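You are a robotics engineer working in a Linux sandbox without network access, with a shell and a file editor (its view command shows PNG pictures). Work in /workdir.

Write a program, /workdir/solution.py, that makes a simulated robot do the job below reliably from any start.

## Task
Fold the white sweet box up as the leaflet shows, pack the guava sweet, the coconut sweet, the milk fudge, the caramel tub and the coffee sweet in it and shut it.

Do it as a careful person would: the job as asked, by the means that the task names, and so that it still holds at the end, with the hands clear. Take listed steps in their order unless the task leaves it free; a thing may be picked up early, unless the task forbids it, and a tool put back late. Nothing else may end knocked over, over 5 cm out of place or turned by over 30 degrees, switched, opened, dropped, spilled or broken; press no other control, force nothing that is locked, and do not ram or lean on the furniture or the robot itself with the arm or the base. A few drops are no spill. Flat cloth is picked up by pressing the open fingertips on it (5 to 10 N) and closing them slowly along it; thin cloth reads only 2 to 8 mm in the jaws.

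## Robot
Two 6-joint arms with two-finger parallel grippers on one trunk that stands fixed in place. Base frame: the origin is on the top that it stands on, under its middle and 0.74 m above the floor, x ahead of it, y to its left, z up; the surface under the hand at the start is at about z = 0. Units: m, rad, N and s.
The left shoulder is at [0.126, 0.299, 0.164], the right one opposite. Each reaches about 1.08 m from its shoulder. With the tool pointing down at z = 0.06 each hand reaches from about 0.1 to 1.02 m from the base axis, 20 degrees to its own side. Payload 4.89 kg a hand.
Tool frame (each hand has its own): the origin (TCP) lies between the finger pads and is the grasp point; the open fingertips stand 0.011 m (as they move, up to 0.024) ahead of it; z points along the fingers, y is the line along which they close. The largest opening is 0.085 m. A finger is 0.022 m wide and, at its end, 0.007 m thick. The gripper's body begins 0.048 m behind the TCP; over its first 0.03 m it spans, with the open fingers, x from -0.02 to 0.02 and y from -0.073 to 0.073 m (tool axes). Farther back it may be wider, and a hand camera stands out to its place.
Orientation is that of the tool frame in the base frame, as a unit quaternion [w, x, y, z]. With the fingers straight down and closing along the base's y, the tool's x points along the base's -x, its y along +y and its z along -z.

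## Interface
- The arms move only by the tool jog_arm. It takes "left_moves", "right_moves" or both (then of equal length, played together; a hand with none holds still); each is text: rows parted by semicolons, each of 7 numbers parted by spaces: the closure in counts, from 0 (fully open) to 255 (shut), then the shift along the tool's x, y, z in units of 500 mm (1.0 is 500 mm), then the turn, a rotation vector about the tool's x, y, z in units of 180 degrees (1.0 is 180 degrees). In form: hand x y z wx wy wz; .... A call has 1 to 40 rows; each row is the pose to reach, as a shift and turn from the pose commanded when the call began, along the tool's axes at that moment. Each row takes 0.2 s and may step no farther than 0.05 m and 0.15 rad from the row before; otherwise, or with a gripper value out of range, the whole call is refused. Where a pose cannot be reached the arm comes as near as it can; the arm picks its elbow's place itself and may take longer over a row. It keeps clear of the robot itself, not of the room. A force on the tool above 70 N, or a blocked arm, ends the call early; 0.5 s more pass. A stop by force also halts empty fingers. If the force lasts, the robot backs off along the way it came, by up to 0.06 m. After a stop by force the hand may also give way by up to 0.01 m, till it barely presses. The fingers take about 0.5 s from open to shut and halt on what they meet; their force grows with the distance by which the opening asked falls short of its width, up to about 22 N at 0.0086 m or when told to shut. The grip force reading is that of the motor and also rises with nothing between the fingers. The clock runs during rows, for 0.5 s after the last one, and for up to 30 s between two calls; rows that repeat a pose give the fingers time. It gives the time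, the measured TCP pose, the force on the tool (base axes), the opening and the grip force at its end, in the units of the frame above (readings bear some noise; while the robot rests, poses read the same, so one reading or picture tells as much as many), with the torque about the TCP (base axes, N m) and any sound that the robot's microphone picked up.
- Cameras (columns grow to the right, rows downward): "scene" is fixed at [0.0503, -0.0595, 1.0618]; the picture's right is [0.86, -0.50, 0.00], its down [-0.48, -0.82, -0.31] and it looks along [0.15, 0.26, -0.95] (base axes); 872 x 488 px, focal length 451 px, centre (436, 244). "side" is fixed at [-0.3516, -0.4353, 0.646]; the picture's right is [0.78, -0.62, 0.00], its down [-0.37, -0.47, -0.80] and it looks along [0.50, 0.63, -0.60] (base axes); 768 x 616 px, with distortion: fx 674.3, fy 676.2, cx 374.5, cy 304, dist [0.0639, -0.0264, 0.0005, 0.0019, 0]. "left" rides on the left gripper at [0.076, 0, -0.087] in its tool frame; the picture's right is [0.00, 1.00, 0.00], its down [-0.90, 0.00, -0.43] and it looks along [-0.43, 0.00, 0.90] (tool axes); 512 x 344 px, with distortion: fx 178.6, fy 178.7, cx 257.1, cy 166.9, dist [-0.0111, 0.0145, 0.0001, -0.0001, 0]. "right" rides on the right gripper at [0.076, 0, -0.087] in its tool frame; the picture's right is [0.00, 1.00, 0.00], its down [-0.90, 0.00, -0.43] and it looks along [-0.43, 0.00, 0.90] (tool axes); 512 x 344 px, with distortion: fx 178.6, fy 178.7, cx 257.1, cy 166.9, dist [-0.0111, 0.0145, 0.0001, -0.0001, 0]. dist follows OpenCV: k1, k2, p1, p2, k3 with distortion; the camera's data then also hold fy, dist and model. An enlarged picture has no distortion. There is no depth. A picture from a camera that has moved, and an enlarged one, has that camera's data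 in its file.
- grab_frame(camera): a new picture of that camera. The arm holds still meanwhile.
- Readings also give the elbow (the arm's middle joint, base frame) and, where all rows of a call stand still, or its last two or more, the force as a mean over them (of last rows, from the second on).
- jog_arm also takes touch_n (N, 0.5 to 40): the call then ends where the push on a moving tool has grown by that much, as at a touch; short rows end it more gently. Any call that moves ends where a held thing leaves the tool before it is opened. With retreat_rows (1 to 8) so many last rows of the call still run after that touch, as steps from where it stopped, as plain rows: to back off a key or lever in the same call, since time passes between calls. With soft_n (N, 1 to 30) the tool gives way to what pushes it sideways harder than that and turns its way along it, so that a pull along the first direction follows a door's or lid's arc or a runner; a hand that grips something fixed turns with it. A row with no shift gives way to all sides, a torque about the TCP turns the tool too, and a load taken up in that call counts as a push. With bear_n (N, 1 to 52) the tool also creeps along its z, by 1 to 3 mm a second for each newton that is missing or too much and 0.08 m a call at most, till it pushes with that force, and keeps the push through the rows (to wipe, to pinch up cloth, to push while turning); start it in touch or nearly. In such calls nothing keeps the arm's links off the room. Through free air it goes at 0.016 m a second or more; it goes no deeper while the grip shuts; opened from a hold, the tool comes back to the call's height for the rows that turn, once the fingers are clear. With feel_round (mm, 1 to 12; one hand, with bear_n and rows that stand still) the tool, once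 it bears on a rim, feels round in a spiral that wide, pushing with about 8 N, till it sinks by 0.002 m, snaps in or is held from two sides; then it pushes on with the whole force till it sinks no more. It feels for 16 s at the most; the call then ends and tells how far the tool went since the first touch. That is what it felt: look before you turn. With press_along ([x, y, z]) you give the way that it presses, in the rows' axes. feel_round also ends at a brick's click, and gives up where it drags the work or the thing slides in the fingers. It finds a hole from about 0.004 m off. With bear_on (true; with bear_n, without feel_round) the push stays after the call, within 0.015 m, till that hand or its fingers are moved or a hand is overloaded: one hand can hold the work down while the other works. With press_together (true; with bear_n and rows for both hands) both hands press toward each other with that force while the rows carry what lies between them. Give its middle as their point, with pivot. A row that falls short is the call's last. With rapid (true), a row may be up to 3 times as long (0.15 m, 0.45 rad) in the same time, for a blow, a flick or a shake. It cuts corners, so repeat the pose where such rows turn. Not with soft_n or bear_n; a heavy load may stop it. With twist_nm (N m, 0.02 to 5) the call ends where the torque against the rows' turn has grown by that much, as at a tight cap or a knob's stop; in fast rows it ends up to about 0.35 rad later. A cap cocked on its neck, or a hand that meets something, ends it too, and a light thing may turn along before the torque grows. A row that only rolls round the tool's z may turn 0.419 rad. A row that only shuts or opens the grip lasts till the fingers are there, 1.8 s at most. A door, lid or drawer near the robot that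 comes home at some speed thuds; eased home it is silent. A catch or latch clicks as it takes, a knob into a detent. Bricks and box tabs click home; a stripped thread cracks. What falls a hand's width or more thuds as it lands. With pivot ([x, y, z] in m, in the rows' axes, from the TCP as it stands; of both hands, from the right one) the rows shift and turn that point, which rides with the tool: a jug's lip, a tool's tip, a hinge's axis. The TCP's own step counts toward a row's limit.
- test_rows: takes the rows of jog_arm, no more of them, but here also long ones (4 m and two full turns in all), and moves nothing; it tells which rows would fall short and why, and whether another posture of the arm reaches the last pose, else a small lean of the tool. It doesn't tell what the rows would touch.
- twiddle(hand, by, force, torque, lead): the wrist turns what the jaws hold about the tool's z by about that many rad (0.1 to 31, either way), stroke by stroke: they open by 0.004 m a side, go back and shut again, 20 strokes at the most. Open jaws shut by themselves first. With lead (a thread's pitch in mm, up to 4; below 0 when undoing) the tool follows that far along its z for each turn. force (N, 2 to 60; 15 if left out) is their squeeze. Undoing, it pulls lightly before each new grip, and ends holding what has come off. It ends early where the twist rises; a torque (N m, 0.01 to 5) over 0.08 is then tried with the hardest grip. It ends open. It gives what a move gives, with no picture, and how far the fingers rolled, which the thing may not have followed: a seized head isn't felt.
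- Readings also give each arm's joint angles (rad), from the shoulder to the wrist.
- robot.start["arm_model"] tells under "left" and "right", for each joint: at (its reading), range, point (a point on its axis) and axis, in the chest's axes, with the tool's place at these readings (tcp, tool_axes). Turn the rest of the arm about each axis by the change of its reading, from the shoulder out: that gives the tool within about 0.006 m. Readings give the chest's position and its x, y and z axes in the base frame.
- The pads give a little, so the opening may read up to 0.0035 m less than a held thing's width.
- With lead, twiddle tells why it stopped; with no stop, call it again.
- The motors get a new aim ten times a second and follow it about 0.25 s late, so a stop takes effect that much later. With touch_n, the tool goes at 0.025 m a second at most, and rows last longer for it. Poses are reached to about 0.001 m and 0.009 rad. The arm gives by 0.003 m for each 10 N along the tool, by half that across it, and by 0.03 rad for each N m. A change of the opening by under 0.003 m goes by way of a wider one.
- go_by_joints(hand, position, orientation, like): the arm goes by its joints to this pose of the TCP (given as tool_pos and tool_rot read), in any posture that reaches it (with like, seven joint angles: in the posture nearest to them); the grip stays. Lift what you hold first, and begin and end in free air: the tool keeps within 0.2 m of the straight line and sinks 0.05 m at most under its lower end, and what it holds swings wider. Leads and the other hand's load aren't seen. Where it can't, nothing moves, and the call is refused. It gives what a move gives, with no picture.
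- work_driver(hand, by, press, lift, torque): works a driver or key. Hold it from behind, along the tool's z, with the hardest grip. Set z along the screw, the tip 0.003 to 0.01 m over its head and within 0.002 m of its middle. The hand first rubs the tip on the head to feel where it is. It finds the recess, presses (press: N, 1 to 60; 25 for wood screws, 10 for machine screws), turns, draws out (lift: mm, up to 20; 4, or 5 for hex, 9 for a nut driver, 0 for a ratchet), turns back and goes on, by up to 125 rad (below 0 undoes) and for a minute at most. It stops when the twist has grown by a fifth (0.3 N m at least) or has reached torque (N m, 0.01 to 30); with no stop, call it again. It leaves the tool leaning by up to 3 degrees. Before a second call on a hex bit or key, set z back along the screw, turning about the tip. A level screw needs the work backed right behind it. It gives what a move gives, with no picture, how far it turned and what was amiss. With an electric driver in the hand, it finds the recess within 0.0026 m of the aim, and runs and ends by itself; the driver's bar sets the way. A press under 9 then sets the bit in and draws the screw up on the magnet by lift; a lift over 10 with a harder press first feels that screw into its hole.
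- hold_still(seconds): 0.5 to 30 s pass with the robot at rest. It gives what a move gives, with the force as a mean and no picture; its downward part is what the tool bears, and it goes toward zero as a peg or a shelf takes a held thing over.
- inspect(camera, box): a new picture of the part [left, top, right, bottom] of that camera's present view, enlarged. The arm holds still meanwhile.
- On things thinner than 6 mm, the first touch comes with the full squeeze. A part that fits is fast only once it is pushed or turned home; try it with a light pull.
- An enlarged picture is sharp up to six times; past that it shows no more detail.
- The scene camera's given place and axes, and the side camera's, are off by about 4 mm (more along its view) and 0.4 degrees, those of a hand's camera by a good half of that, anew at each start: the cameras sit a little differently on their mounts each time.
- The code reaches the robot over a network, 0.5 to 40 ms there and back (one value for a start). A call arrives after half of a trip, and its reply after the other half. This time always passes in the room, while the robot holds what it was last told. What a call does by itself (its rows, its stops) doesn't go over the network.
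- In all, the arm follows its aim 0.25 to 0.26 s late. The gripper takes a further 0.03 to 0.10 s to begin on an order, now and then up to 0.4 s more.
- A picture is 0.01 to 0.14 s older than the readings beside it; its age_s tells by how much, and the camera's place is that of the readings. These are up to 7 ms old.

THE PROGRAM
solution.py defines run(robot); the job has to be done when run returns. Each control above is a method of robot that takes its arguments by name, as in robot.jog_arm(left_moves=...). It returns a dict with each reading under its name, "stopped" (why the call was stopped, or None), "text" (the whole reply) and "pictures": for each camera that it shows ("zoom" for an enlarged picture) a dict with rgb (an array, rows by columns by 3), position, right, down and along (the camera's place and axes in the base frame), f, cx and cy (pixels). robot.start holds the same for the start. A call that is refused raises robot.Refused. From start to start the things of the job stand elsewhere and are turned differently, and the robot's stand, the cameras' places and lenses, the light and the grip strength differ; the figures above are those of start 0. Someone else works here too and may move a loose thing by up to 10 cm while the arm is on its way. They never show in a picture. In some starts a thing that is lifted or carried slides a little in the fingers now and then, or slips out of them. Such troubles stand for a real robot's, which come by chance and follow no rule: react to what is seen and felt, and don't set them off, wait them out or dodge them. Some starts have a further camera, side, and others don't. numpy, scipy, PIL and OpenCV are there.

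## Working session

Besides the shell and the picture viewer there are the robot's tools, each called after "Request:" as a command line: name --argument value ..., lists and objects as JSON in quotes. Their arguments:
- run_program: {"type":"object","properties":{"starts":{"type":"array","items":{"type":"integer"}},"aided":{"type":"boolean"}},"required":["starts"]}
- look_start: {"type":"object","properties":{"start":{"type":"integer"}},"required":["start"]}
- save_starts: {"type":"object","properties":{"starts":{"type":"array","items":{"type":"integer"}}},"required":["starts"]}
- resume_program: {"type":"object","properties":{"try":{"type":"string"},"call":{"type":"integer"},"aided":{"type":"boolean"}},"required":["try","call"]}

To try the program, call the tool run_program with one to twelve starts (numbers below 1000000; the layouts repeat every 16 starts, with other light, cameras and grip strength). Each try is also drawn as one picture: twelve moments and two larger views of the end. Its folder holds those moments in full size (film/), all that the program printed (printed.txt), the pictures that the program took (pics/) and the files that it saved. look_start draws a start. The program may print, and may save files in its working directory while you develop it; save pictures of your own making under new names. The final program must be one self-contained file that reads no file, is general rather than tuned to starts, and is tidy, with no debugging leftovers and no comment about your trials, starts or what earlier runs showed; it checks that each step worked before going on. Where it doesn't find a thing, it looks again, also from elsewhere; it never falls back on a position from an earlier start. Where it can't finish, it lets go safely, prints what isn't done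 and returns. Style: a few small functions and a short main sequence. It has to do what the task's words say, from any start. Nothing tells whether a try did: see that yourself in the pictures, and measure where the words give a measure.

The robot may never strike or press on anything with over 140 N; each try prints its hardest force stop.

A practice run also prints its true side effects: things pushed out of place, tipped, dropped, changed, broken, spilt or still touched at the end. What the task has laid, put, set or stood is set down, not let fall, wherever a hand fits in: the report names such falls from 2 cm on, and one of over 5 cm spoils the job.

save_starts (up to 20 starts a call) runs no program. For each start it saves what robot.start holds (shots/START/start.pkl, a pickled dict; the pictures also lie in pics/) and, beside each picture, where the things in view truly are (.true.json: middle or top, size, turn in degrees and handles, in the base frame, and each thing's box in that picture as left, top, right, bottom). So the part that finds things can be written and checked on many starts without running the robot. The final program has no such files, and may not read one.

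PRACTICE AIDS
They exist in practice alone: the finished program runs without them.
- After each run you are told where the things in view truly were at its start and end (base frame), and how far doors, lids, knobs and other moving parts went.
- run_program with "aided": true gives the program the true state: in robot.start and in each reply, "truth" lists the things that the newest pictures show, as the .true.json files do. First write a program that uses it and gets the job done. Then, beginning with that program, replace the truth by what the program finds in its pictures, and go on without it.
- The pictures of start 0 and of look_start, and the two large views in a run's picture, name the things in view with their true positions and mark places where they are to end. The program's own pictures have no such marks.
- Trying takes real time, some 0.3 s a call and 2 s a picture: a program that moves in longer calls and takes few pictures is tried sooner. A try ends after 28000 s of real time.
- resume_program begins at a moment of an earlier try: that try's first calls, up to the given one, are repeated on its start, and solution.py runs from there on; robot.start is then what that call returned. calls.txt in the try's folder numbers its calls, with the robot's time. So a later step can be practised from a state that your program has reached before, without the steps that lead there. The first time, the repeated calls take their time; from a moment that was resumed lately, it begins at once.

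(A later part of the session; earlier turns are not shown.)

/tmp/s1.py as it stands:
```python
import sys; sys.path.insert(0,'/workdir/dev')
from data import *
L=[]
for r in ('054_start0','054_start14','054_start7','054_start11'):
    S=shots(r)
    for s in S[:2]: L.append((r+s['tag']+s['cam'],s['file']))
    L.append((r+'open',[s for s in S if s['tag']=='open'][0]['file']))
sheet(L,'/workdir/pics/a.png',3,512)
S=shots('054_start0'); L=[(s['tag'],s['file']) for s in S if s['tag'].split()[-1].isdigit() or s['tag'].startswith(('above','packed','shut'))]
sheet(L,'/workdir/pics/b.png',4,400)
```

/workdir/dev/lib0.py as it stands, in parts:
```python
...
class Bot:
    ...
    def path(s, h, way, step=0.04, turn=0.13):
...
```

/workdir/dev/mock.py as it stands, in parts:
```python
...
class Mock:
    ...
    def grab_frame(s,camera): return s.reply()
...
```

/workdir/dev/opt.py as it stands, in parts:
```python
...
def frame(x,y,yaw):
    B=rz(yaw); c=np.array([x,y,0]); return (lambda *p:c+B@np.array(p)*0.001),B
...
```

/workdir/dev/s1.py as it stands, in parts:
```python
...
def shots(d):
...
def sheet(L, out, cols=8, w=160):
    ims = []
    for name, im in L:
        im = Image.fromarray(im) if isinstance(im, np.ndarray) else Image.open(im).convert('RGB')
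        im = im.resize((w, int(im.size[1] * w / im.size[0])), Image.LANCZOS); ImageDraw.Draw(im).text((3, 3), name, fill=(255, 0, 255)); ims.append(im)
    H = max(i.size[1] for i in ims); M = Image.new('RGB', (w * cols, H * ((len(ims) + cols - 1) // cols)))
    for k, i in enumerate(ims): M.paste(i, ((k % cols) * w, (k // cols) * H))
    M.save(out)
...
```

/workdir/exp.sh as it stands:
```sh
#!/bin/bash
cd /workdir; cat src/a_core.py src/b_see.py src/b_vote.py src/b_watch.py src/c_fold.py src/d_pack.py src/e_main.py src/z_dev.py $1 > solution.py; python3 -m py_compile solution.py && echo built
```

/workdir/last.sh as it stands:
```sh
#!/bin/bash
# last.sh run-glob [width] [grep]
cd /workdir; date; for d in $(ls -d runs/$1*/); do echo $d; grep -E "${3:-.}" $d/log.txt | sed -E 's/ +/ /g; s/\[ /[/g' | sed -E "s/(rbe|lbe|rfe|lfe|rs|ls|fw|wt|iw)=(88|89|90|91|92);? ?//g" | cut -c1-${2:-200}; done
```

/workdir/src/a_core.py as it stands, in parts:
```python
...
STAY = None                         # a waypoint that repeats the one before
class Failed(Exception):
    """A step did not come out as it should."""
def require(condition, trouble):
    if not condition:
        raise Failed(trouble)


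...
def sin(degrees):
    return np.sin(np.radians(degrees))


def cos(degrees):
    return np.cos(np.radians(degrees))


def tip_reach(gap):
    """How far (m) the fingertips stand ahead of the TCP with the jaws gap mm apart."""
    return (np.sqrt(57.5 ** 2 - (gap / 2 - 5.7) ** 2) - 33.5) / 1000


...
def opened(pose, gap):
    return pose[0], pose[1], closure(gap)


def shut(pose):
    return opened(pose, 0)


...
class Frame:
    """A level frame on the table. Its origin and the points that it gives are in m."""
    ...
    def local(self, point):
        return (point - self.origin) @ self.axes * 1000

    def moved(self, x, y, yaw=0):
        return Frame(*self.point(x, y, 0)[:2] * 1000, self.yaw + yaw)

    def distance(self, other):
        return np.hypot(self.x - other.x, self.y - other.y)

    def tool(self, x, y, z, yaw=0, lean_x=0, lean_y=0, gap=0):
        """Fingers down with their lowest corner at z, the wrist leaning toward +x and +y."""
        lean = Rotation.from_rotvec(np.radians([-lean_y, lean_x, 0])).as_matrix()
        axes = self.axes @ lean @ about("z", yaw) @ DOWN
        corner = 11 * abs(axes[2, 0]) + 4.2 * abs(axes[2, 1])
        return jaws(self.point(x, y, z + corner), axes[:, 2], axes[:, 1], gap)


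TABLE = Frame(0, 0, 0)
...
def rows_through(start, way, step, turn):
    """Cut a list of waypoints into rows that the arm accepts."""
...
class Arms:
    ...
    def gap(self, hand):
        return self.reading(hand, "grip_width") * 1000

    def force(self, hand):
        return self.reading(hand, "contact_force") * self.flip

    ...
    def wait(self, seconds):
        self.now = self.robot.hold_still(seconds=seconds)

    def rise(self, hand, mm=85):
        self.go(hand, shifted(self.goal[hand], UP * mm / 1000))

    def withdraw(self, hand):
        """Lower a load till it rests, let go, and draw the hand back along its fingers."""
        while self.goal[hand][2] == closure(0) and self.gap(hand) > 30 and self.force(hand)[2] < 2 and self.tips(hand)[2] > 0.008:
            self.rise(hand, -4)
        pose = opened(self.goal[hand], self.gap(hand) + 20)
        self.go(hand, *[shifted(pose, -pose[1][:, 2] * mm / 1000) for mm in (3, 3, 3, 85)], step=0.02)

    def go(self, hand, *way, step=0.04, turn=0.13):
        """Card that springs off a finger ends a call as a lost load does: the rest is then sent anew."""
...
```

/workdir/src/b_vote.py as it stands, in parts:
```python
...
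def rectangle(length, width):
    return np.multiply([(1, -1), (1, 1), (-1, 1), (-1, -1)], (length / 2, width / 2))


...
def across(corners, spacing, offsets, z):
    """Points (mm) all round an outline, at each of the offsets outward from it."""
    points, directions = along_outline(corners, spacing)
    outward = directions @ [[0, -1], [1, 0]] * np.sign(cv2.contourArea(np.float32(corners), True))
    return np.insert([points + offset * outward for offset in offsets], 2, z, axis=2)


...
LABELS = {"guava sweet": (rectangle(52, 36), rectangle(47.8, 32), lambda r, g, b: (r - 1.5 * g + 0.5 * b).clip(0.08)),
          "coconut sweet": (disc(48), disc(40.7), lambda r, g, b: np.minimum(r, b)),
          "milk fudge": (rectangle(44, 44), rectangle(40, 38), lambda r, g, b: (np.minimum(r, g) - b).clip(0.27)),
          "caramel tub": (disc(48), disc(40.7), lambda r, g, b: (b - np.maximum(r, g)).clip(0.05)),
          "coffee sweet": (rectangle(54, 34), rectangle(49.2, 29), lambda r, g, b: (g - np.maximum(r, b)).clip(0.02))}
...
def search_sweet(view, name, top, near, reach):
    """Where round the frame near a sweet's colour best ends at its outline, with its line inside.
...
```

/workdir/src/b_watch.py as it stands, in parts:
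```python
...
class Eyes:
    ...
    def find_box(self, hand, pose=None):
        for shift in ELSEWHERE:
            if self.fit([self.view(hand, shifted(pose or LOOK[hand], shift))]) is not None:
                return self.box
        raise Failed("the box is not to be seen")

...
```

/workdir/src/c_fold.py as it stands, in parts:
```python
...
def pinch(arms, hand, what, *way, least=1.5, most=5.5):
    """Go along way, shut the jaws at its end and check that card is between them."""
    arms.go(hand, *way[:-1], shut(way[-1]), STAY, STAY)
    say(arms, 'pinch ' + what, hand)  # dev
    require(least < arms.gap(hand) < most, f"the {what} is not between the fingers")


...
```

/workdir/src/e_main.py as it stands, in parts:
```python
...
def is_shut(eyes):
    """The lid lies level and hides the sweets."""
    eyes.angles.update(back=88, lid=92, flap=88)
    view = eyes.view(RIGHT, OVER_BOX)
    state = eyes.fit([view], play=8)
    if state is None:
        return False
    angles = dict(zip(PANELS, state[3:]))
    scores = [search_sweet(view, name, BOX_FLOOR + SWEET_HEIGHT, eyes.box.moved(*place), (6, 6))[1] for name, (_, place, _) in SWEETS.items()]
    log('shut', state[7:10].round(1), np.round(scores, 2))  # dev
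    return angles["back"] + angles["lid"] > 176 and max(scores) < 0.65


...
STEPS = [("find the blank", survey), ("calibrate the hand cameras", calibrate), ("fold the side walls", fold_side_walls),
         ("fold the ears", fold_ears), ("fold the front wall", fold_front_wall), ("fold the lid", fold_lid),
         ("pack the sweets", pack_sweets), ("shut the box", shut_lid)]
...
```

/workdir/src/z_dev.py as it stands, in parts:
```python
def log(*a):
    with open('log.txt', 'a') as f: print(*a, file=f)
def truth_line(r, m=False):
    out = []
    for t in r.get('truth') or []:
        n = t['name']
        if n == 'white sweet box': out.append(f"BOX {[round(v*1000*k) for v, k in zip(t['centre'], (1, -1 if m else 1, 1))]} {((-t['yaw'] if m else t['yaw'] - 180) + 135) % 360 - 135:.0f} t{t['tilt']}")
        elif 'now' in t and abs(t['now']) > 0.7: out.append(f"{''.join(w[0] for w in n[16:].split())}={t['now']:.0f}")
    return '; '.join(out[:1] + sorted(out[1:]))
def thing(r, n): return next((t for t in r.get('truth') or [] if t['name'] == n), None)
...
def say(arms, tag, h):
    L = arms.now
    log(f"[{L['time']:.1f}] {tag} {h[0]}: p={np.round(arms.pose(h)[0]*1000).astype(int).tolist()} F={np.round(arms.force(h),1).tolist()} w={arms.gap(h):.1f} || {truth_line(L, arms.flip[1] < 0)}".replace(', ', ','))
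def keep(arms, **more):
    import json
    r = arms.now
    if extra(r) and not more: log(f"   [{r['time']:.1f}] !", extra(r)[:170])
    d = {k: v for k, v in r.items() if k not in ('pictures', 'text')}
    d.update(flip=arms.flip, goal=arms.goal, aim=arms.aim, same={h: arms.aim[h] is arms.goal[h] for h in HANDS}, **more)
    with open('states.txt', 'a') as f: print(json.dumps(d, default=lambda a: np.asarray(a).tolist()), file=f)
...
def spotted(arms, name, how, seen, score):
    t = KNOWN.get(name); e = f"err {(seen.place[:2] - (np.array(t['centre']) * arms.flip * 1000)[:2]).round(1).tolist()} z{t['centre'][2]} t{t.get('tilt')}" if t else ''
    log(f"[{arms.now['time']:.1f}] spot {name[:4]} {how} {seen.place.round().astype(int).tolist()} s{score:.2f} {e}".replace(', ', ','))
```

```bash
cd /workdir && cp src/d_pack.py old/d_pack_061.py && cat > src/d_pack.py <<'EOF'


# ---------------------------------------------------------------- the sweets

# name: (place in the box, lean of the wrist that clears the walls and the other arm)
SWEETS = {"guava sweet": ((-30, 27), 20), "coconut sweet": ((-52, -31), 20), "milk fudge": ((0, -31), 10),
          "caramel tub": ((52, -31), 0), "coffee sweet": ((30, 27), 20)}
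OVER_BOX = TABLE.tool(190, 200, 150, -90, 20)
BOX_FLOOR, BOARD_TOP, SWEET_HEIGHT, WALL_TOP = 3, 9, 17.5, 51
RECOGNISED = 0.85       # the least score of a sweet seen from near


class Grip:
    """A way to hold a sweet: the jaws turned from across its long axis, the wrist leaning."""

    def __init__(self, name, turn, lean):
        self.name, self.turn, self.lean = name, turn, lean
        self.width = np.ptp(LABELS[name][0] @ (-sin(turn), cos(turn)))

    def at(self, sweet, z, wider=None):
        """The hand whose fingers end at z once they hold the sweet; shut, or wider open than that."""
        pose = sweet.tool(0, 0, z, self.turn, self.lean * cos(self.turn), self.lean * sin(self.turn), self.width)
        return shut(pose) if wider is None else opened(pose, self.width + wider)

    def meets(self, sweet, z, points):
        """How many of the points (m) the open fingers would meet on their way down to z."""
        position, axes, _ = self.at(sweet, z)
        x, y, ahead = np.abs((points - position) @ axes[:, :2]).T * 1000, 0, 0
        return 0


EOF
python3 - <<'EOF'
p='/workdir/src/d_pack.py'; s=open(p).read()
s=s[:s.index("        x, y, ahead =")]+'''        x, y, ahead = ((points - position) @ axes * 1000).T
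        behind = tip_reach(self.width) * 1000 - ahead
        return np.sum((behind > 0) & (np.abs(x) < 13 + 0.15 * behind) & (np.abs(y) < self.width / 2 + 14 + 0.45 * behind))


def floor_under(eyes, sweet):
    if np.all(np.abs(eyes.box.local(sweet.origin)[:2]) < (92, 84)):
        return BOX_FLOOR
    return BOARD_TOP if np.all(np.abs(eyes.board.local(sweet.origin)[:2]) < (36, 220)) else 0


def obstacles(eyes, name):
    """Points on the box's walls, the board's edge and the sweets that are packed before this one."""
    box, packed = eyes.box, list(SWEETS)[:list(SWEETS).index(name)]
    things = [(box, rectangle(183, 162), (-4, 4), WALL_TOP), (eyes.board, rectangle(72, 440), (0,), BOARD_TOP)]
    things += [(box.moved(*SWEETS[other][0]), LABELS[other][0], (0,), BOX_FLOOR + SWEET_HEIGHT) for other in packed]
    return np.array([frame.point(*point) for frame, outline, offsets, top in things
                     for point in across(outline, 3, offsets, top).reshape(-1, 3)])


def grips_for(eyes, name, sweet):
    """All grips: first those that meet least, and of these the one that packing needs."""
    turns = (0, 90 if sweet.yaw < -45 else -90) if len(LABELS[name][0]) == 4 else (0, 30, -30, 60, 90, 120)
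    leans = dict.fromkeys((SWEETS[name][1], 20, 0, -15) if sweet.y < 400 else (20,))
    points, z = obstacles(eyes, name), floor_under(eyes, sweet) + 4
    return sorted((Grip(name, turn, lean) for turn in turns for lean in leans), key=lambda grip: grip.meets(sweet, z, points))


def look_at(eyes, name, near, height):
    """The sweet's frame and score, seen from over the frame near; it may lie on another sweet."""
    view = eyes.view(RIGHT, TABLE.tool(near.x, near.y, height, -90, 0, -20, 60))
    top = floor_under(eyes, near) + SWEET_HEIGHT
    seen, score = max((search_sweet(view, name, top + rise, near, (108, 108)) for rise in (0, 8, 17)), key=lambda found: found[1])
    spotted(eyes.arms, name, height, seen, score)  # dev
    return seen, score


def close_in(eyes, name, sweet):
    """Come down over a sweet, and follow it if it has moved. Gives its frame, or None if it is lost."""
    height = 100
    for _ in range(8):
        seen, score = look_at(eyes, name, sweet, height)
        there = score > RECOGNISED and seen.distance(sweet) < 10
        if there and height < 100:
            return seen
        if score > RECOGNISED:
            sweet = seen
        elif height == 100:
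            return None
        height = 58 if there else 100
    return None


def find_sweet(eyes, name):
    """Look along the board from several places and round the box, and close in on what is seen."""
    board, box = eyes.board, eyes.box
    searches = [(board.moved(0, y, -90).tool(0, 0, 200, 0, 20, 0, 85), board, (126, 288)) for y in (-50, 50, -170)]
    searches[1:1] = [(box.moved(0, y).tool(0, 0, 130, 0, 20, 0, 85), box.moved(0, y), (72, 144)) for y in (120, 10)]
    for pose, middle, reach in searches:
        top = floor_under(eyes, middle) + SWEET_HEIGHT
        sweet, score = search_sweet(eyes.view(RIGHT, pose), name, top, middle, reach)
        spotted(eyes.arms, name, 'far', sweet, score)  # dev
        sweet = close_in(eyes, name, sweet) if score > 0.65 else None
        if sweet:
            return sweet
    raise Failed(f"the {name} is not to be seen")


def feel_down(arms, at, heights):
    """Lower the right hand through the heights till it touches something. Gives the last height."""
    for z in heights:
        arms.go(RIGHT, at(z), STAY, step=0.02)
        if arms.force(RIGHT)[2] > 2.5:
            break
    return z


def check_held(arms, grip):
    require(arms.gap(RIGHT) > grip.width - 4, f"the {grip.name} has slipped out")


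def pick_up(arms, grip, sweet, floor):
    arms.go(RIGHT, grip.at(sweet, 58, 13))
    z = feel_down(arms, lambda z: grip.at(sweet, z, 13), floor + np.arange(44, 0, -5))
    say(arms, f'beside {z} {grip.turn} {grip.lean}', RIGHT)  # dev
    if arms.force(RIGHT)[2] > 2.5:
        z += 3 + arms.force(RIGHT)[2] / 3
    require(z < 35, f"a finger meets something beside the {grip.name}")
    pinch(arms, RIGHT, grip.name, *[grip.at(sweet, z, wider) for wider in (13, 8, 3, 0)], least=grip.width - 4, most=grip.width + 6)
    arms.go(RIGHT, grip.at(sweet, 75), STAY)
    check_held(arms, grip)


def set_down(arms, eyes, grip, place):
    """Carry the sweet over the place, allow for how it sits in the jaws, and lower it till it rests."""
    dropped(arms, grip, place)  # dev
    view = eyes.view(RIGHT, grip.at(place, 75))
    check_held(arms, grip)
    held, score = search_sweet(view, grip.name, 71 + SWEET_HEIGHT, place, (12, 12))
    spotted(arms, grip.name, 'held', held, score)  # dev
    aim = place.moved(-place.local(held.origin)[0], 0) if score > RECOGNISED and not grip.turn else place
    arms.go(RIGHT, grip.at(aim, 60))
    z = feel_down(arms, lambda z: grip.at(aim, z), floor_under(eyes, place) + np.array([30, 24, 18, 13, 9, 6, 3.5]))
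    say(arms, f'down {z}', RIGHT)  # dev
    check_held(arms, grip)
    arms.go(RIGHT, grip.at(aim, z + 1, 7), STAY, STAY, grip.at(aim, 60, 7))


def lies_in(eyes, grip, slot):
    view = eyes.view(RIGHT, grip.at(slot, 65, 7))
    sweet, score = search_sweet(view, grip.name, BOX_FLOOR + SWEET_HEIGHT, slot, (15, 15))
    spotted(eyes.arms, grip.name, 'laid', sweet, score)  # dev
    return score > RECOGNISED and sweet.distance(slot) < 9


def pack(arms, eyes, name):
    """A sweet that cannot be taken as its place in the box needs is first put back on the board."""
    place, lean = SWEETS[name]
    home, misses = None, 0
    for _ in range(10):
        slot = eyes.find_box(RIGHT, OVER_BOX).moved(*place)
        sweet = find_sweet(eyes, name)
        home = home or eyes.board.moved(0, np.clip(eyes.board.local(sweet.origin)[1], -190, 190), -90)
        grips = grips_for(eyes, name, sweet)
        grip, misses = grips[misses % len(grips)], misses + 1
        direct = (grip.turn, grip.lean) == (0, lean)
        try:
            pick_up(arms, grip, sweet, floor_under(eyes, sweet))
            misses = 0
            set_down(arms, eyes, grip, slot if direct else home)
            if direct and lies_in(eyes, grip, slot):
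                return
        except Failed as trouble:
            print(f"Trying again: {trouble}.")
            log('RETRY', trouble)  # dev
            arms.withdraw(RIGHT)
    raise Failed(f"the {name} does not get into the box")
'''
open(p,'w').write(s)
p='/workdir/src/e_main.py'; s=open(p).read()
s=s.replace("for name, (_, place, _) in SWEETS.items()","for name, (place, _) in SWEETS.items()").replace("max(scores) < 0.65","max(scores) < RECOGNISED")
open(p,'w').write(s)
open('/workdir/src/z_dev.py','a').write('''DROPS = {}
def dropped(arms, grip, place):
    todo = DROPS.get(grip.name[:4])
    if not todo: return
    x = todo.pop(0)
    rows = rows_through(arms.aim[RIGHT], [grip.at(place, 75)], 0.04, 0.13)
    k = int(np.argmin([abs(r[0][0] * 1000 - x[0]) for r in rows]))
    if x[1] == 'still':
        a, b = arms.aim[RIGHT], grip.at(place, 75); f = np.clip((x[0] / 1000 - a[0][0]) / (b[0][0] - a[0][0]), 0, 1)
        p = (a[0] + f * (b[0] - a[0]), rows[k][1], 255)
        arms.go(RIGHT, p, STAY); arms.go(RIGHT, opened(p, grip.width + 8), STAY, STAY)
    else:
        arms.go(RIGHT, *rows[:k], *[opened(r, grip.width + 8) for r in rows[k:]])
    arms.wait(1); t = thing(arms.robot.grab_frame(camera=arms.real[RIGHT]), grip.name); keep(arms, tag='drop', cam=arms.real[RIGHT], angles=[], truth=[])
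    log('DROPPED', grip.name, x, t and (t['centre'], t['yaw'], t.get('tilt')))
''')
EOF
cat > /tmp/x1.py <<'EOF'

DROPS.update(guav=[(215, 'still'), (150, 'still')], coco=[(190, 'still')], milk=[(170, 'still')], cara=[(120, 'still')], coff=[(205, 'still')])
STEPS.pop()
EOF
./exp.sh /tmp/x1.py; grep "STEP 6" runs/061_start7/log.txt; t=$(grep "STEP 6" runs/061_start7/log.txt | tr -d '[]' | cut -d' ' -f1); grep " $t s" runs/061_start7/calls.txt; cat dev/mock.py | head -70
```

```text
built
[386.0] STEP 6
185 386.0 s jog_arm
"""kinematic stand-in for the robot: reports rows with little clearance"""
import sys, pickle, importlib.util, traceback
sys.path.insert(0,'/workdir/dev')
import kin
from tools import *
class Mock:
    class Refused(Exception): pass
    def __init__(s,i,lim=float(__import__('os').environ.get('LIM',0.03))):
        s.start=pickle.load(open(f'/workdir/shots/{i}/start.pkl','rb')); s.truth=list(truths(i).values()); s.start['truth']=s.truth
        s.P={h:(np.array(s.start[h+'_tool_pos']),qmat(s.start[h+'_tool_rot'])) for h in ('left','right')}
        s.w={h:0.085 for h in s.P}; s.q={h:kin.ik(h,*s.P[h]) for h in s.P}; s.t=0; s.lim=lim; s.mock=True; s.n=0; s.worst=[]; s.rail=0.58 if i in (9,14) else 0.83
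        t=truths(i)['sweet box leaflet']; a=np.radians(t['yaw']); u=np.array([np.cos(a),np.sin(a),0]); v=np.array([-np.sin(a),np.cos(a),0]); c=np.array(t['centre'])
        s.extra={'rail':(np.array([-2,s.rail,0.18]),np.array([0.8,s.rail,0.18]),0.04)}
        for k in np.linspace(-.5,.5,14): m=c+v*0.193*k+[0,0,0.265*k]; s.extra['leaf%.1f'%k]=(m-0.21*u,m+0.21*u,0.004)
    def fake(s,h):
        names=[f.name for f in traceback.extract_stack()]
        if 'feel_edge' in names: return [20*np.sign(s.P[h][0][0]),0,2]
        if 'crease_wing' in names: return [0,5*np.sign(s.P[h][0][1]-np.sign(s.P[h][0][1])*0.2),0]
        return [0,0,10 if {'pin','fold_wall','raise_front'}&set(names) else 0]
    def reply(s):
        r=dict(time=s.t,stopped=None,text='heard: click',truth=s.truth,pictures=s.start['pictures'])
        for h in s.P:
            r.update({h+'_tool_pos':list(s.P[h][0].round(4)),h+'_tool_rot':mquat(s.P[h][1]),h+'_contact_force':s.fake(h),h+'_torque':[0,0,0],h+'_grip_width':round(s.w[h],4),h+'_gripper_force':0,h+'_joint angles':kin.q7(s.q[h])})
        return r
    def jog_arm(s,left_moves=None,right_moves=None,**kw):
        rows={h:np.array([[float(v) for v in r.split()] for r in m.split(';')]) for h,m in (('left',left_moves),('right',right_moves)) if m}
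        P0=dict(s.P); worst=(9,); s.n+=1
        n=len(next(iter(rows.values()))); assert n<=40
        if 'touch_n' in kw: n=max(1,int(n*0.6))
        for i in range(n):
            for h,r in rows.items():
                p=P0[h][0]+P0[h][1]@r[i,1:4]*0.5; R=P0[h][1]@Rot.from_rotvec(r[i,4:]*np.pi).as_matrix()
                k=3 if kw.get('rapid') else 1
                rv=Rot.from_matrix(s.P[h][1].T@R).as_rotvec()
                assert np.linalg.norm(p-s.P[h][0])<=0.05*k and np.linalg.norm(rv)<=(0.419 if np.linalg.norm(rv[:2])<1e-3 else 0.15*k),'step'
                s.P[h]=(p,R); s.w[h]=0.085*(1-r[i,0]/255); q=kin.ik(h,p,R)
                if q is None: worst=min(worst,(-1,'noik',h,i,tuple(p.round(3))))
                else:
                    if np.abs(q-s.q[h]).max()>1.5: worst=min(worst,(-0.6,'jump J%d'%(np.abs(q-s.q[h]).argmax()+1),h,i,tuple(p.round(3))))
                    s.q[h]=q
            for h in rows:
                o='left' if h=='right' else 'right'
                c=kin.clear(h,s.q[h],s.w[h],other=kin.caps(o,s.q[o],s.w[o]),extra=s.extra); worst=min(worst,(round(float(c[0]),3),c[1],h,i,tuple(s.P[h][0].round(3))))
        s.t+=0.2*n+0.5; hh=list(rows)[0]
        if worst[0]<s.lim and not (worst[1].endswith('table') and worst[4][0]<-0.13):
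            fr=[f'{f.name}:{f.lineno}' for f in traceback.extract_stack() if 'solution' in f.filename or 'sol_' in f.filename]
            print('TIGHT',s.n,str(worst).replace('np.float64',''),[f for f in fr if not f.startswith(('run','go:','play'))][:3]); s.worst.append(worst)
        r=s.reply(); r['stopped']='touch' if 'touch_n' in kw else None; return r
    def hold_still(s,seconds): s.t+=seconds; return s.reply()
    def grab_frame(s,camera): return s.reply()
    def inspect(s,camera,box): return s.reply()
class Cut(Exception): pass
def loadsol(path):
    spec=importlib.util.spec_from_file_location('sol',path); m=importlib.util.module_from_spec(spec); spec.loader.exec_module(m); return m
def patch(m,r):
    import os
    T={t['name']:t for t in r.truth}; st={}
    def view(e,hand,pose):
        st['e']=e; names=[f.name for f in traceback.extract_stack()]
        if os.environ.get('ELSE') and 'find_box' in names:
            for k in m.ELSEWHERE: e.arms.go(hand,m.shifted(pose,k))
        else: e.arms.go(hand,pose,None)
        return type('V',(),dict(hand=hand,mount=np.zeros(6)))
    m.Eyes.view=view; m.View=lambda *a:None; m.Eyes.fit=lambda e,*a,**k: np.r_[e.box.place,list(e.angles.values())]
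    def wood(views,outline,mid,*a):
        t=T['sweets board' if mid[0]==300 else 'white sweet box']
        return np.array([t['centre'][0]*1000,t['centre'][1]*1000,t['yaw']%180-90 if mid[0]==300 else (t['yaw']-180+90)%360-90]),1
    m.search_wood=wood
    def sweet(view,name,top,near,reach):
        names=[f.name for f in traceback.extract_stack()]; f=st['e'].arms.flip; t=T[name]
```

Request:
resume_program --try "061_start7" --call 185 --aided true

```text
start 7: the program ran to its end; ended at 655 s after 256 calls; force stops 0; side effects: milk fudge was dropped, not set down; milk fudge was let fall 6 cm into its place; picture: runs/062_start7/film.png
truly, at the start (base frame, m): white sweet box middle [0.014, 0.187, 0.002], turned -178.0 degrees; guava sweet middle [0.262, 0.352, 0.018], turned -89.0 degrees; white sweet box inside top [0.014, 0.185, 0.003], turned -178.0 degrees; coconut sweet middle [0.258, 0.262, 0.018], turned -93.0 degrees; milk fudge middle [0.254, 0.172, 0.018], turned -99.0 degrees; caramel tub middle [0.249, 0.083, 0.018], turned -93.0 degrees; coffee sweet middle [0.245, -0.007, 0.018], turned -90.0 degrees; sweet box leaflet middle [0.471, 0.202, 0.133], turned -79.0 degrees; yellow face cloth middle [0.306, 0.663, 0.02], its own corners [[0.208, 0.677, 0.003], [0.285, 0.605, 0.003], [0.479, 0.682, 0.003], [0.275, 0.773, 0.005]], 34% lying open; sweets board middle [0.254, 0.172, 0.005], turned -93.0 degrees; white sweet box left back ear middle [0.134, 0.083, 0.002], turned to 0.0 degrees (shut 90.0, open 0.0); white sweet box left lid wing middle [0.128, -0.024, 0.002], turned to 0.0 degrees (shut 90.0, open 0.0); red sock middle [0.295, -0.303, 0.008], its own corners (two of the hem, then the upper outer ends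) [[0.153, -0.271, 0.012], [0.289, -0.369, 0.008], [0.446, -0.291, 0.011], [0.418, -0.242, 0.016]], the middle of its top edge [0.266, -0.299, 0.006], 100% lying open; red sock middle [0.294, -0.299, 0.002], its own corners (two of the hem, then the upper outer ends) [[0.152, -0.267, 0.004], [0.289, -0.366, 0.002], [0.447, -0.288, 0.003], [0.417, -0.236, 0.006]], the middle of its top edge [0.266, -0.295, 0.001], 100% lying open; white sweet box left front ear middle [0.125, 0.301, 0.002], turned to -0.0 degrees (shut 90.0, open 0.0)
truly, at the end (base frame, m): white sweet box middle [0.077, 0.195, 0.002], turned 90.0 degrees; guava sweet middle [0.104, 0.225, 0.012], turned -91.0 degrees; white sweet box inside top [0.076, 0.195, 0.003], turned 90.0 degrees; coconut sweet middle [0.045, 0.247, 0.012], turned -48.0 degrees; milk fudge middle [0.192, 0.169, 0.022], turned -103.0 degrees; caramel tub middle [0.249, 0.083, 0.018], turned -93.0 degrees; coffee sweet middle [0.245, -0.007, 0.018], turned -90.0 degrees; white sweet box lid flap middle [-0.167, 0.195, 0.151], turned to 55.3 degrees (shut 90.0, open 0.0); white sweet box lid middle [-0.107, 0.195, 0.081], turned to 1.5 degrees (shut 90.0, open 0.0); white sweet box right lid wing middle [-0.098, 0.278, 0.097], turned to 102.1 degrees (shut 90.0, open 0.0); white sweet box left lid wing middle [-0.098, 0.111, 0.098], turned to 101.2 degrees (shut 90.0, open 0.0); white sweet box left front ear middle [0.158, 0.133, 0.026], turned to 89.6 degrees (shut 90.0, open 0.0); white sweet box wall top middle [0.158, 0.195, 0.051], turned to 89.2 degrees (shut 90.0, open 0.0); white sweet box left side middle [0.078, 0.103, 0.026], turned to 90.1 degrees (shut 90.0, open 0.0); sweets board middle [0.253, 0.173, 0.005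], turned -93.0 degrees; white sweet box front wall middle [0.162, 0.195, 0.026], turned to 89.4 degrees (shut 90.0, open 0.0)
truly, parts that move: white sweet box left back ear turns from 90 (shut) to 0 (open) degrees: 0 at the start, -78.9 to 172 on the way, 91.1 at the end; white sweet box left lid wing turns from 90 (shut) to 0 (open) degrees: 0 at the start, 0 to 170.7 on the way, 101.2 at the end; white sweet box left front ear turns from 90 (shut) to 0 (open) degrees: -0 at the start, -78.9 to 172 on the way, 89.6 at the end; white sweet box lid flap turns from 90 (shut) to 0 (open) degrees: 0 at the start, -38.5 to 99.1 on the way, 55.3 at the end; white sweet box lid turns from 90 (shut) to 0 (open) degrees: 0 at the start, -1.6 to 6.7 on the way, 1.5 at the end; white sweet box left side turns from 90 (shut) to 0 (open) degrees: 0 at the start, 0 to 161.2 on the way, 90.1 at the end; white sweet box front wall turns from 90 (shut) to 0 (open) degrees: -0 at the start, -0 to 90.6 on the way, 89.4 at the end; white sweet box back wall turns from 90 (shut) to 0 (open) degrees: -0 at the start, -0.1 to 90.6 on the way, 37.4 at the end
Trying again: the guava sweet has slipped out.
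Trying again: the guava sweet has slipped out.
Trying again: the coconut sweet has slipped out.
Trying again: the milk fudge has slipped out.
Stopped: the milk fudge is not to be seen. Not done: pack the sweets.
```

```bash
cd /workdir && cat > pk.sh <<'EOF'
#!/bin/bash
./last.sh $1 ${2:-125} "${3:-spot|DROP|RETRY|FAIL|beside|down|!|searching}" | sed -E 's/ (fw|lbe|rbe|lfe|rfe|ls|rs|llw|rlw|iw|wt|bw|lf|l)=[0-9]+;?//g; s/^\[[0-9.]+\] //; s/ t0;.*//; s/spot //'
EOF
chmod +x pk.sh; ./pk.sh 062
```

```text
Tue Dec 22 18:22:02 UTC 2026
runs/062_start7/
guav far [261,352,-92] s0.92 err [-1.3,0.3] z0.018 t0
guav 100 [261,354,-88] s1.71 err [-1.3,1.7] z0.018 t0
guav 58 [261,354,-88] s1.77 err [-0.7,1.7] z0.018 t0
beside 13 0 20 r: p=[261,346,37] F=[1.1,-0.4,-0.3] w=48.9 || BOX [78,195,2] -90
DROPPED guava sweet (215, 'still') ([0.2, 0.311, 0.009], -88.0, 0)
RETRY the guava sweet has slipped out
guav far [202,308,-88] s1.04 err [2.0,-3.3] z0.009 t0
guav 100 [199,312,-87] s1.82 err [-0.7,1.3] z0.009 t0
guav 58 [199,312,-88] s1.82 err [-0.7,0.7] z0.009 t0
beside 4 90 20 r: p=[206,312,26] F=[-0.1,-0.1,0.2] w=65.2 || BOX [78,195,2] -90
DROPPED guava sweet (150, 'still') ([0.201, 0.312, 0.009], -91.0, 0)
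RETRY the guava sweet has slipped out
guav far [202,309,-92] s1.03 err [1.0,-3.0] z0.009 t0
guav 100 [200,314,-92] s1.81 err [-1.0,1.7] z0.009 t0
guav 58 [200,314,-92] s1.77 err [-1.0,1.7] z0.009 t0
beside 4 90 20 r: p=[206,313,26] F=[0.7,-0.1,-0.9] w=65.1 || BOX [78,195,2] -90
guav held [265,353,-92] s1.69 err [-1.3,0.9] z0.08 t0
down 12.5 r: p=[269,354,35] F=[0.9,-0.5,1.0] w=51.9 || BOX [78,195,2] -90
guav far [262,354,-93] s1.04 err [-1.0,-0.3] z0.018 t0
guav 100 [262,355,-93] s1.84 err [-1.0,1.0] z0.018 t0
guav 58 [262,355,-93] s1.81 err [-1.0,1.0] z0.018 t0
beside 13 0 20 r: p=[261,347,37] F=[-0.2,-0.7,-0.3] w=49.1 || BOX [78,195,2] -90
guav held [104,227,-90] s1.24 err [0.6,0.7] z0.071 t4
down 16.0 r: p=[103,218,43] F=[1.0,-0.4,3.9] w=36.0 || BOX [78,195,2] -90
guav laid [102,226,-90] s1.84 err [-1.4,1.1] z0.012 t0
coco far [257,264,-90] s1.29 err [-1.3,1.7] z0.018 t0
coco 100 [257,264,-90] s1.86 err [-1.3,1.7] z0.018 t0
coco 58 [257,263,-90] s1.85 err [-1.3,1.3] z0.018 t0
beside 13 0 20 r: p=[256,256,36] F=[0.3,-0.7,-0.1] w=59.8 || BOX [78,195,2] -90
 [543.3] ! stopped in row 3 (right hand): the held thing left the tool; the commanded pose is now the measured one
DROPPED coconut sweet (190, 'still') ([0.198, 0.273, 0.009], -46.0, 0)
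RETRY the coconut sweet has slipped out
coco far [198,271,-90] s1.02 err [-0.3,-2.3] z0.009 t0
coco 100 [196,274,-90] s1.84 err [-1.7,1.0] z0.009 t0
coco 58 [197,273,-90] s1.89 err [-1.0,0.3] z0.009 t0
beside 4 90 20 r: p=[204,274,27] F=[1.0,0.6,-0.1] w=61.5 || BOX [77,195,2] -90
coco held [256,266,-90] s1.69 err [-1.7,-0.1] z0.078 t2
down 12.5 r: p=[266,262,37] F=[-0.8,-1.1,3.8] w=47.3 || BOX [77,195,2] -90
coco far [258,264,-90] s1.31 err [-0.7,0.7] z0.018 t0
coco 100 [258,264,-90] s1.84 err [-0.7,0.7] z0.018 t0
coco 58 [258,264,-90] s1.84 err [-0.7,0.7] z0.018 t0
beside 13 0 20 r: p=[258,256,37] F=[-0.4,-0.6,0.0] w=60.4 || BOX [77,195,2] -90
coco held [44,249,-90] s1.45 err [-1.3,1.8] z0.079 t0
down 6.5 r: p=[45,241,31] F=[-0.4,0.5,2.4] w=47.4 || BOX [77,195,2] -90
coco laid [44,248,-90] s1.82 err [-1.3,1.1] z0.012 t0
milk far [251,169,-98] s1.11 err [-2.7,-4.0] z0.018 t0
milk 100 [252,170,-98] s1.53 err [-2.0,-2.7] z0.018 t0
milk 58 [252,173,-98] s1.69 err [-2.0,0.0] z0.018 t0
beside 13 0 10 r: p=[252,168,36] F=[0.2,-0.8,-0.2] w=57.4 || BOX [77,195,2] -90
DROPPED milk fudge (170, 'still') ([0.192, 0.169, 0.022], -103.0, 90)
RETRY the milk fudge has slipped out
milk far [191,169,-88] s0.67 err [-1.3,0.0] z0.022 t90
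milk 100 [186,165,-57] s0.54 err [-6.0,-4.0] z0.022 t90
milk far [187,162,-148] s0.52 err [-5.3,-6.7] z0.022 t90
milk far [24,136,-92] s0.40 err [-167.9,-32.7] z0.022 t90
milk far [189,167,-143] s0.52 err [-2.7,-2.0] z0.022 t90
milk far [189,170,-47] s0.60 err [-2.7,0.7] z0.022 t90
FAILED the milk fudge is not to be seen
```

```bash
cd /workdir && cat > /tmp/x2.py <<'EOF'

def pack(arms, eyes, name):
    place, lean = SWEETS[name]
    for x in XS[name[:4]]:
        slot = eyes.box.moved(*place)
        try: sweet = find_sweet(eyes, name)
        except Failed: log('RETRY lost', name); return
        grip = grips_for(eyes, name, sweet)[0]
        try:
            pick_up(arms, grip, sweet, floor_under(eyes, sweet))
            if grip.turn or sweet.x < 220:
                set_down(arms, eyes, grip, eyes.board.moved(0, 180 - 90 * list(SWEETS).index(name), -90))
                sweet = find_sweet(eyes, name); grip = Grip(name, 0, lean); pick_up(arms, grip, sweet, 9)
            arms.rise(RIGHT, -11)
            p = grip.at(Frame(x, 265 - 35 * list(SWEETS).index(name), -90), 64)
            arms.go(RIGHT, p, STAY); arms.go(RIGHT, opened(p, grip.width + 8), STAY, STAY); arms.rise(RIGHT, 30)
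        except Failed as t: log('RETRY', t); arms.withdraw(RIGHT); return
        arms.wait(1); t = thing(arms.robot.grab_frame(camera=arms.real[RIGHT]), name); keep(arms, tag='drop', cam=arms.real[RIGHT], angles=[], truth=[])
        log('DROPPED', name, x, t and (t['centre'], t['yaw'], t.get('tilt')), truth_line(arms.now)[:22])
XS = dict(guav=[176, 168, 152], coco=[180, 168, 150], milk=[182, 176, 146], cara=[174, 142, 154], coff=[172, 146, 152])
STEPS.pop()
EOF
./exp.sh /tmp/x2.py
```

```text
built
```

Request:
resume_program --try "061_start7" --call 185 --aided true

```text
start 7: the program ran to its end; ended at 696 s after 318 calls; force stops 0; side effects: guava sweet was let fall 5 cm into its place; coconut sweet was let fall 4 cm into its place; milk fudge was let fall 4 cm into its place; picture: runs/063_start7/film.png
truly, at the start (base frame, m): white sweet box middle [0.014, 0.187, 0.002], turned -178.0 degrees; guava sweet middle [0.262, 0.352, 0.018], turned -89.0 degrees; white sweet box inside top [0.014, 0.185, 0.003], turned -178.0 degrees; coconut sweet middle [0.258, 0.262, 0.018], turned -93.0 degrees; milk fudge middle [0.254, 0.172, 0.018], turned -99.0 degrees; caramel tub middle [0.249, 0.083, 0.018], turned -93.0 degrees; coffee sweet middle [0.245, -0.007, 0.018], turned -90.0 degrees; sweet box leaflet middle [0.471, 0.202, 0.133], turned -79.0 degrees; yellow face cloth middle [0.306, 0.663, 0.02], its own corners [[0.208, 0.677, 0.003], [0.285, 0.605, 0.003], [0.479, 0.682, 0.003], [0.275, 0.773, 0.005]], 34% lying open; sweets board middle [0.254, 0.172, 0.005], turned -93.0 degrees; white sweet box left back ear middle [0.134, 0.083, 0.002], turned to 0.0 degrees (shut 90.0, open 0.0); white sweet box left lid wing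 middle [0.128, -0.024, 0.002], turned to 0.0 degrees (shut 90.0, open 0.0); red sock middle [0.295, -0.303, 0.008], its own corners (two of the hem, then the upper outer ends) [[0.153, -0.271, 0.012], [0.289, -0.369, 0.008], [0.446, -0.291, 0.011], [0.418, -0.242, 0.016]], the middle of its top edge [0.266, -0.299, 0.006], 100% lying open; red sock middle [0.294, -0.299, 0.002], its own corners (two of the hem, then the upper outer ends) [[0.152, -0.267, 0.004], [0.289, -0.366, 0.002], [0.447, -0.288, 0.003], [0.417, -0.236, 0.006]], the middle of its top edge [0.266, -0.295, 0.001], 100% lying open; white sweet box left front ear middle [0.125, 0.301, 0.002], turned to -0.0 degrees (shut 90.0, open 0.0)
truly, at the end (base frame, m): white sweet box middle [0.077, 0.195, 0.002], turned 90.0 degrees; guava sweet middle [0.179, 0.265, 0.018], turned -90.0 degrees; white sweet box inside top [0.075, 0.195, 0.003], turned 90.0 degrees; coconut sweet middle [0.188, 0.213, 0.023], turned -174.0 degrees; milk fudge middle [0.138, 0.177, 0.025], turned -86.0 degrees; caramel tub middle [0.268, 0.086, 0.018], turned -91.0 degrees; coffee sweet middle [0.242, -0.008, 0.018], turned -90.0 degrees; white sweet box lid flap middle [-0.168, 0.195, 0.15], turned to 55.3 degrees (shut 90.0, open 0.0); sweets board middle [0.254, 0.173, 0.005], turned -93.0 degrees; white sweet box left side middle [0.077, 0.104, 0.026], turned to 90.1 degrees (shut 90.0, open 0.0); white sweet box lid middle [-0.108, 0.195, 0.081], turned to 1.4 degrees (shut 90.0, open 0.0); white sweet box wall top middle [0.158, 0.196, 0.051], turned to 89.3 degrees (shut 90.0, open 0.0); white sweet box right lid wing middle [-0.099, 0.278, 0.097], turned to 102.1 degrees (shut 90.0, open 0.0); white sweet box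 front wall middle [0.161, 0.196, 0.026], turned to 89.4 degrees (shut 90.0, open 0.0); white sweet box left lid wing middle [-0.098, 0.112, 0.097], turned to 101.2 degrees (shut 90.0, open 0.0); white sweet box inner wall middle [0.154, 0.196, 0.027], turned to 89.8 degrees (shut 90.0, open 0.0)
truly, parts that move: white sweet box left back ear turns from 90 (shut) to 0 (open) degrees: 0 at the start, 0 to 91.1 on the way, 91.1 at the end; white sweet box left lid wing turns from 90 (shut) to 0 (open) degrees: 0 at the start, 0 to 101.2 on the way, 101.2 at the end; white sweet box left front ear turns from 90 (shut) to 0 (open) degrees: -0 at the start, -0 to -0 on the way, -0 at the end; white sweet box wall top turns from 90 (shut) to 0 (open) degrees: 89.9 at the start, 89.3 to 90.1 on the way, 89.3 at the end; white sweet box inner wall turns from 90 (shut) to 0 (open) degrees: 89.3 at the start, 89.3 to 90.5 on the way, 89.8 at the end; white sweet box front wall turns from 90 (shut) to 0 (open) degrees: 89.4 at the start, 89.4 to 89.6 on the way, 89.4 at the end; white sweet box left side turns from 90 (shut) to 0 (open) degrees: 90.1 at the start, 90.1 to 90.1 on the way, 90.1 at the end; white sweet box right side turns from 90 (shut) to 0 (open) degrees: 90.2 at the start, 90.2 to 90.2 on the way, 90.2 at the end
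The box is folded, packed and shut.
```

```bash
cd /workdir && ./pk.sh 063 125 "DROP|RETRY|FAIL|t[1-9]"; python3 - <<'EOF'
import sys; sys.path.insert(0,'/workdir/dev')
from s1 import *
O=[o for o in shots('/workdir/runs/063_start7') if o['tag']=='drop']
sheet([(str(k),o['file']) for k,o in enumerate(O)],'/workdir/pics/a.png',3,420)
EOF
```

```text
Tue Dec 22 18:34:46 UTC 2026
runs/063_start7/
restored /workdir/runs/062_start7/states.txt 6
DROPPED guava sweet 176 ([0.179, 0.264, 0.018], -90.0, 90) BOX [77, 195, 2] -90 t
guav far [173,271,-73] s0.58 err [-5.7,7.0] z0.018 t90
guav far [171,268,-90] s0.74 err [-7.6,3.8] z0.018 t90
guav 100 [186,264,-90] s0.64 err [7.0,-0.2] z0.018 t90
guav far [136,280,2] s0.23 err [-43.0,15.7] z0.018 t90
guav far [177,266,-88] s0.71 err [-1.7,2.3] z0.018 t90
guav 100 [172,260,-92] s0.59 err [-7.0,-4.3] z0.018 t90
guav far [245,-6,-90] s0.52 err [66.3,-269.7] z0.018 t90
RETRY lost guava sweet
DROPPED coconut sweet 180 ([0.193, 0.178, 0.009], 174.0, 180) BOX [77, 195, 2] -90 t
coco far [191,183,-90] s0.98 err [-2.3,5.0] z0.009 t180
coco 100 [193,178,-90] s1.04 err [-0.3,0.0] z0.009 t180
coco 58 [191,178,-90] s1.10 err [-2.3,0.3] z0.009 t180
coco held [261,263,-90] s0.95 err [-0.3,-1.1] z0.077 t180
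coco far [260,270,-90] s1.00 err [-0.7,6.3] z0.018 t180
coco 100 [257,267,-90] s1.02 err [-4.0,2.7] z0.018 t180
coco 58 [261,265,-90] s1.07 err [0.0,1.0] z0.018 t180
DROPPED coconut sweet 168 ([0.188, 0.222, 0.025], -179.0, 121) BOX [77, 196, 2] -90 t
coco far [187,227,-90] s0.89 err [-0.7,4.7] z0.025 t121
coco 100 [190,224,-90] s0.81 err [1.7,2.0] z0.025 t121
coco far [188,223,-90] s0.94 err [-0.3,0.8] z0.025 t121
coco 100 [185,224,-90] s0.91 err [-2.6,1.8] z0.025 t121
coco 58 [191,223,-90] s0.77 err [2.7,0.8] z0.025 t121
coco 100 [190,224,-90] s0.87 err [2.0,2.1] z0.025 t121
coco 58 [187,223,-90] s0.78 err [-1.0,0.8] z0.025 t121
coco 100 [189,224,-90] s0.84 err [0.7,1.8] z0.025 t121
coco far [15,87,-90] s0.57 err [-173.3,-134.9] z0.025 t121
coco far [187,224,-90] s0.83 err [-0.7,2.3] z0.025 t121
coco 100 [185,224,-90] s0.90 err [-2.7,1.7] z0.025 t121
coco 58 [187,223,-90] s0.78 err [-0.7,0.7] z0.025 t121
coco 100 [190,224,-90] s0.85 err [1.7,2.3] z0.025 t121
coco 58 [187,222,-90] s0.80 err [-1.3,0.3] z0.025 t121
coco 100 [187,224,-90] s0.85 err [-0.7,1.7] z0.025 t121
coco 58 [187,223,-90] s0.78 err [-1.0,0.7] z0.025 t121
coco 100 [186,224,-90] s0.90 err [-2.3,1.7] z0.025 t121
coco 58 [191,222,-90] s0.76 err [2.7,-0.0] z0.025 t121
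coco far [184,237,-90] s0.79 err [-3.7,15.3] z0.025 t121
coco 100 [235,128,-90] s0.76 err [46.7,-94.0] z0.025 t121
RETRY lost coconut sweet
DROPPED milk fudge 182 ([0.213, 0.163, 0.017], -110.0, 162) BOX [77, 196, 2] -90 t
milk far [206,162,-115] s0.94 err [-7.0,-1.3] z0.017 t162
milk 100 [213,162,-112] s1.03 err [0.3,-1.3] z0.017 t162
milk 58 [212,164,-118] s1.07 err [-1.0,0.7] z0.017 t162
milk held [253,171,-83] s0.78 err [-2.3,1.0] z0.084 t160
milk far [259,176,-88] s0.90 err [4.3,0.3] z0.018 t180
milk 100 [257,177,-90] s1.20 err [2.3,1.0] z0.018 t180
milk 58 [252,179,-90] s1.24 err [-3.0,3.0] z0.018 t180
DROPPED milk fudge 176 ([0.22, 0.179, 0.018], -101.0, 0) BOX [77, 195, 2] -90 t
milk held [253,174,-88] s1.62 err [-0.7,0.7] z0.079 t1
DROPPED milk fudge 146 ([0.138, 0.177, 0.025], -86.0, 90) BOX [77, 195, 2] -90 t
RETRY the caramel tub is not between the fingers
RETRY a finger meets something beside the coffee sweet
```

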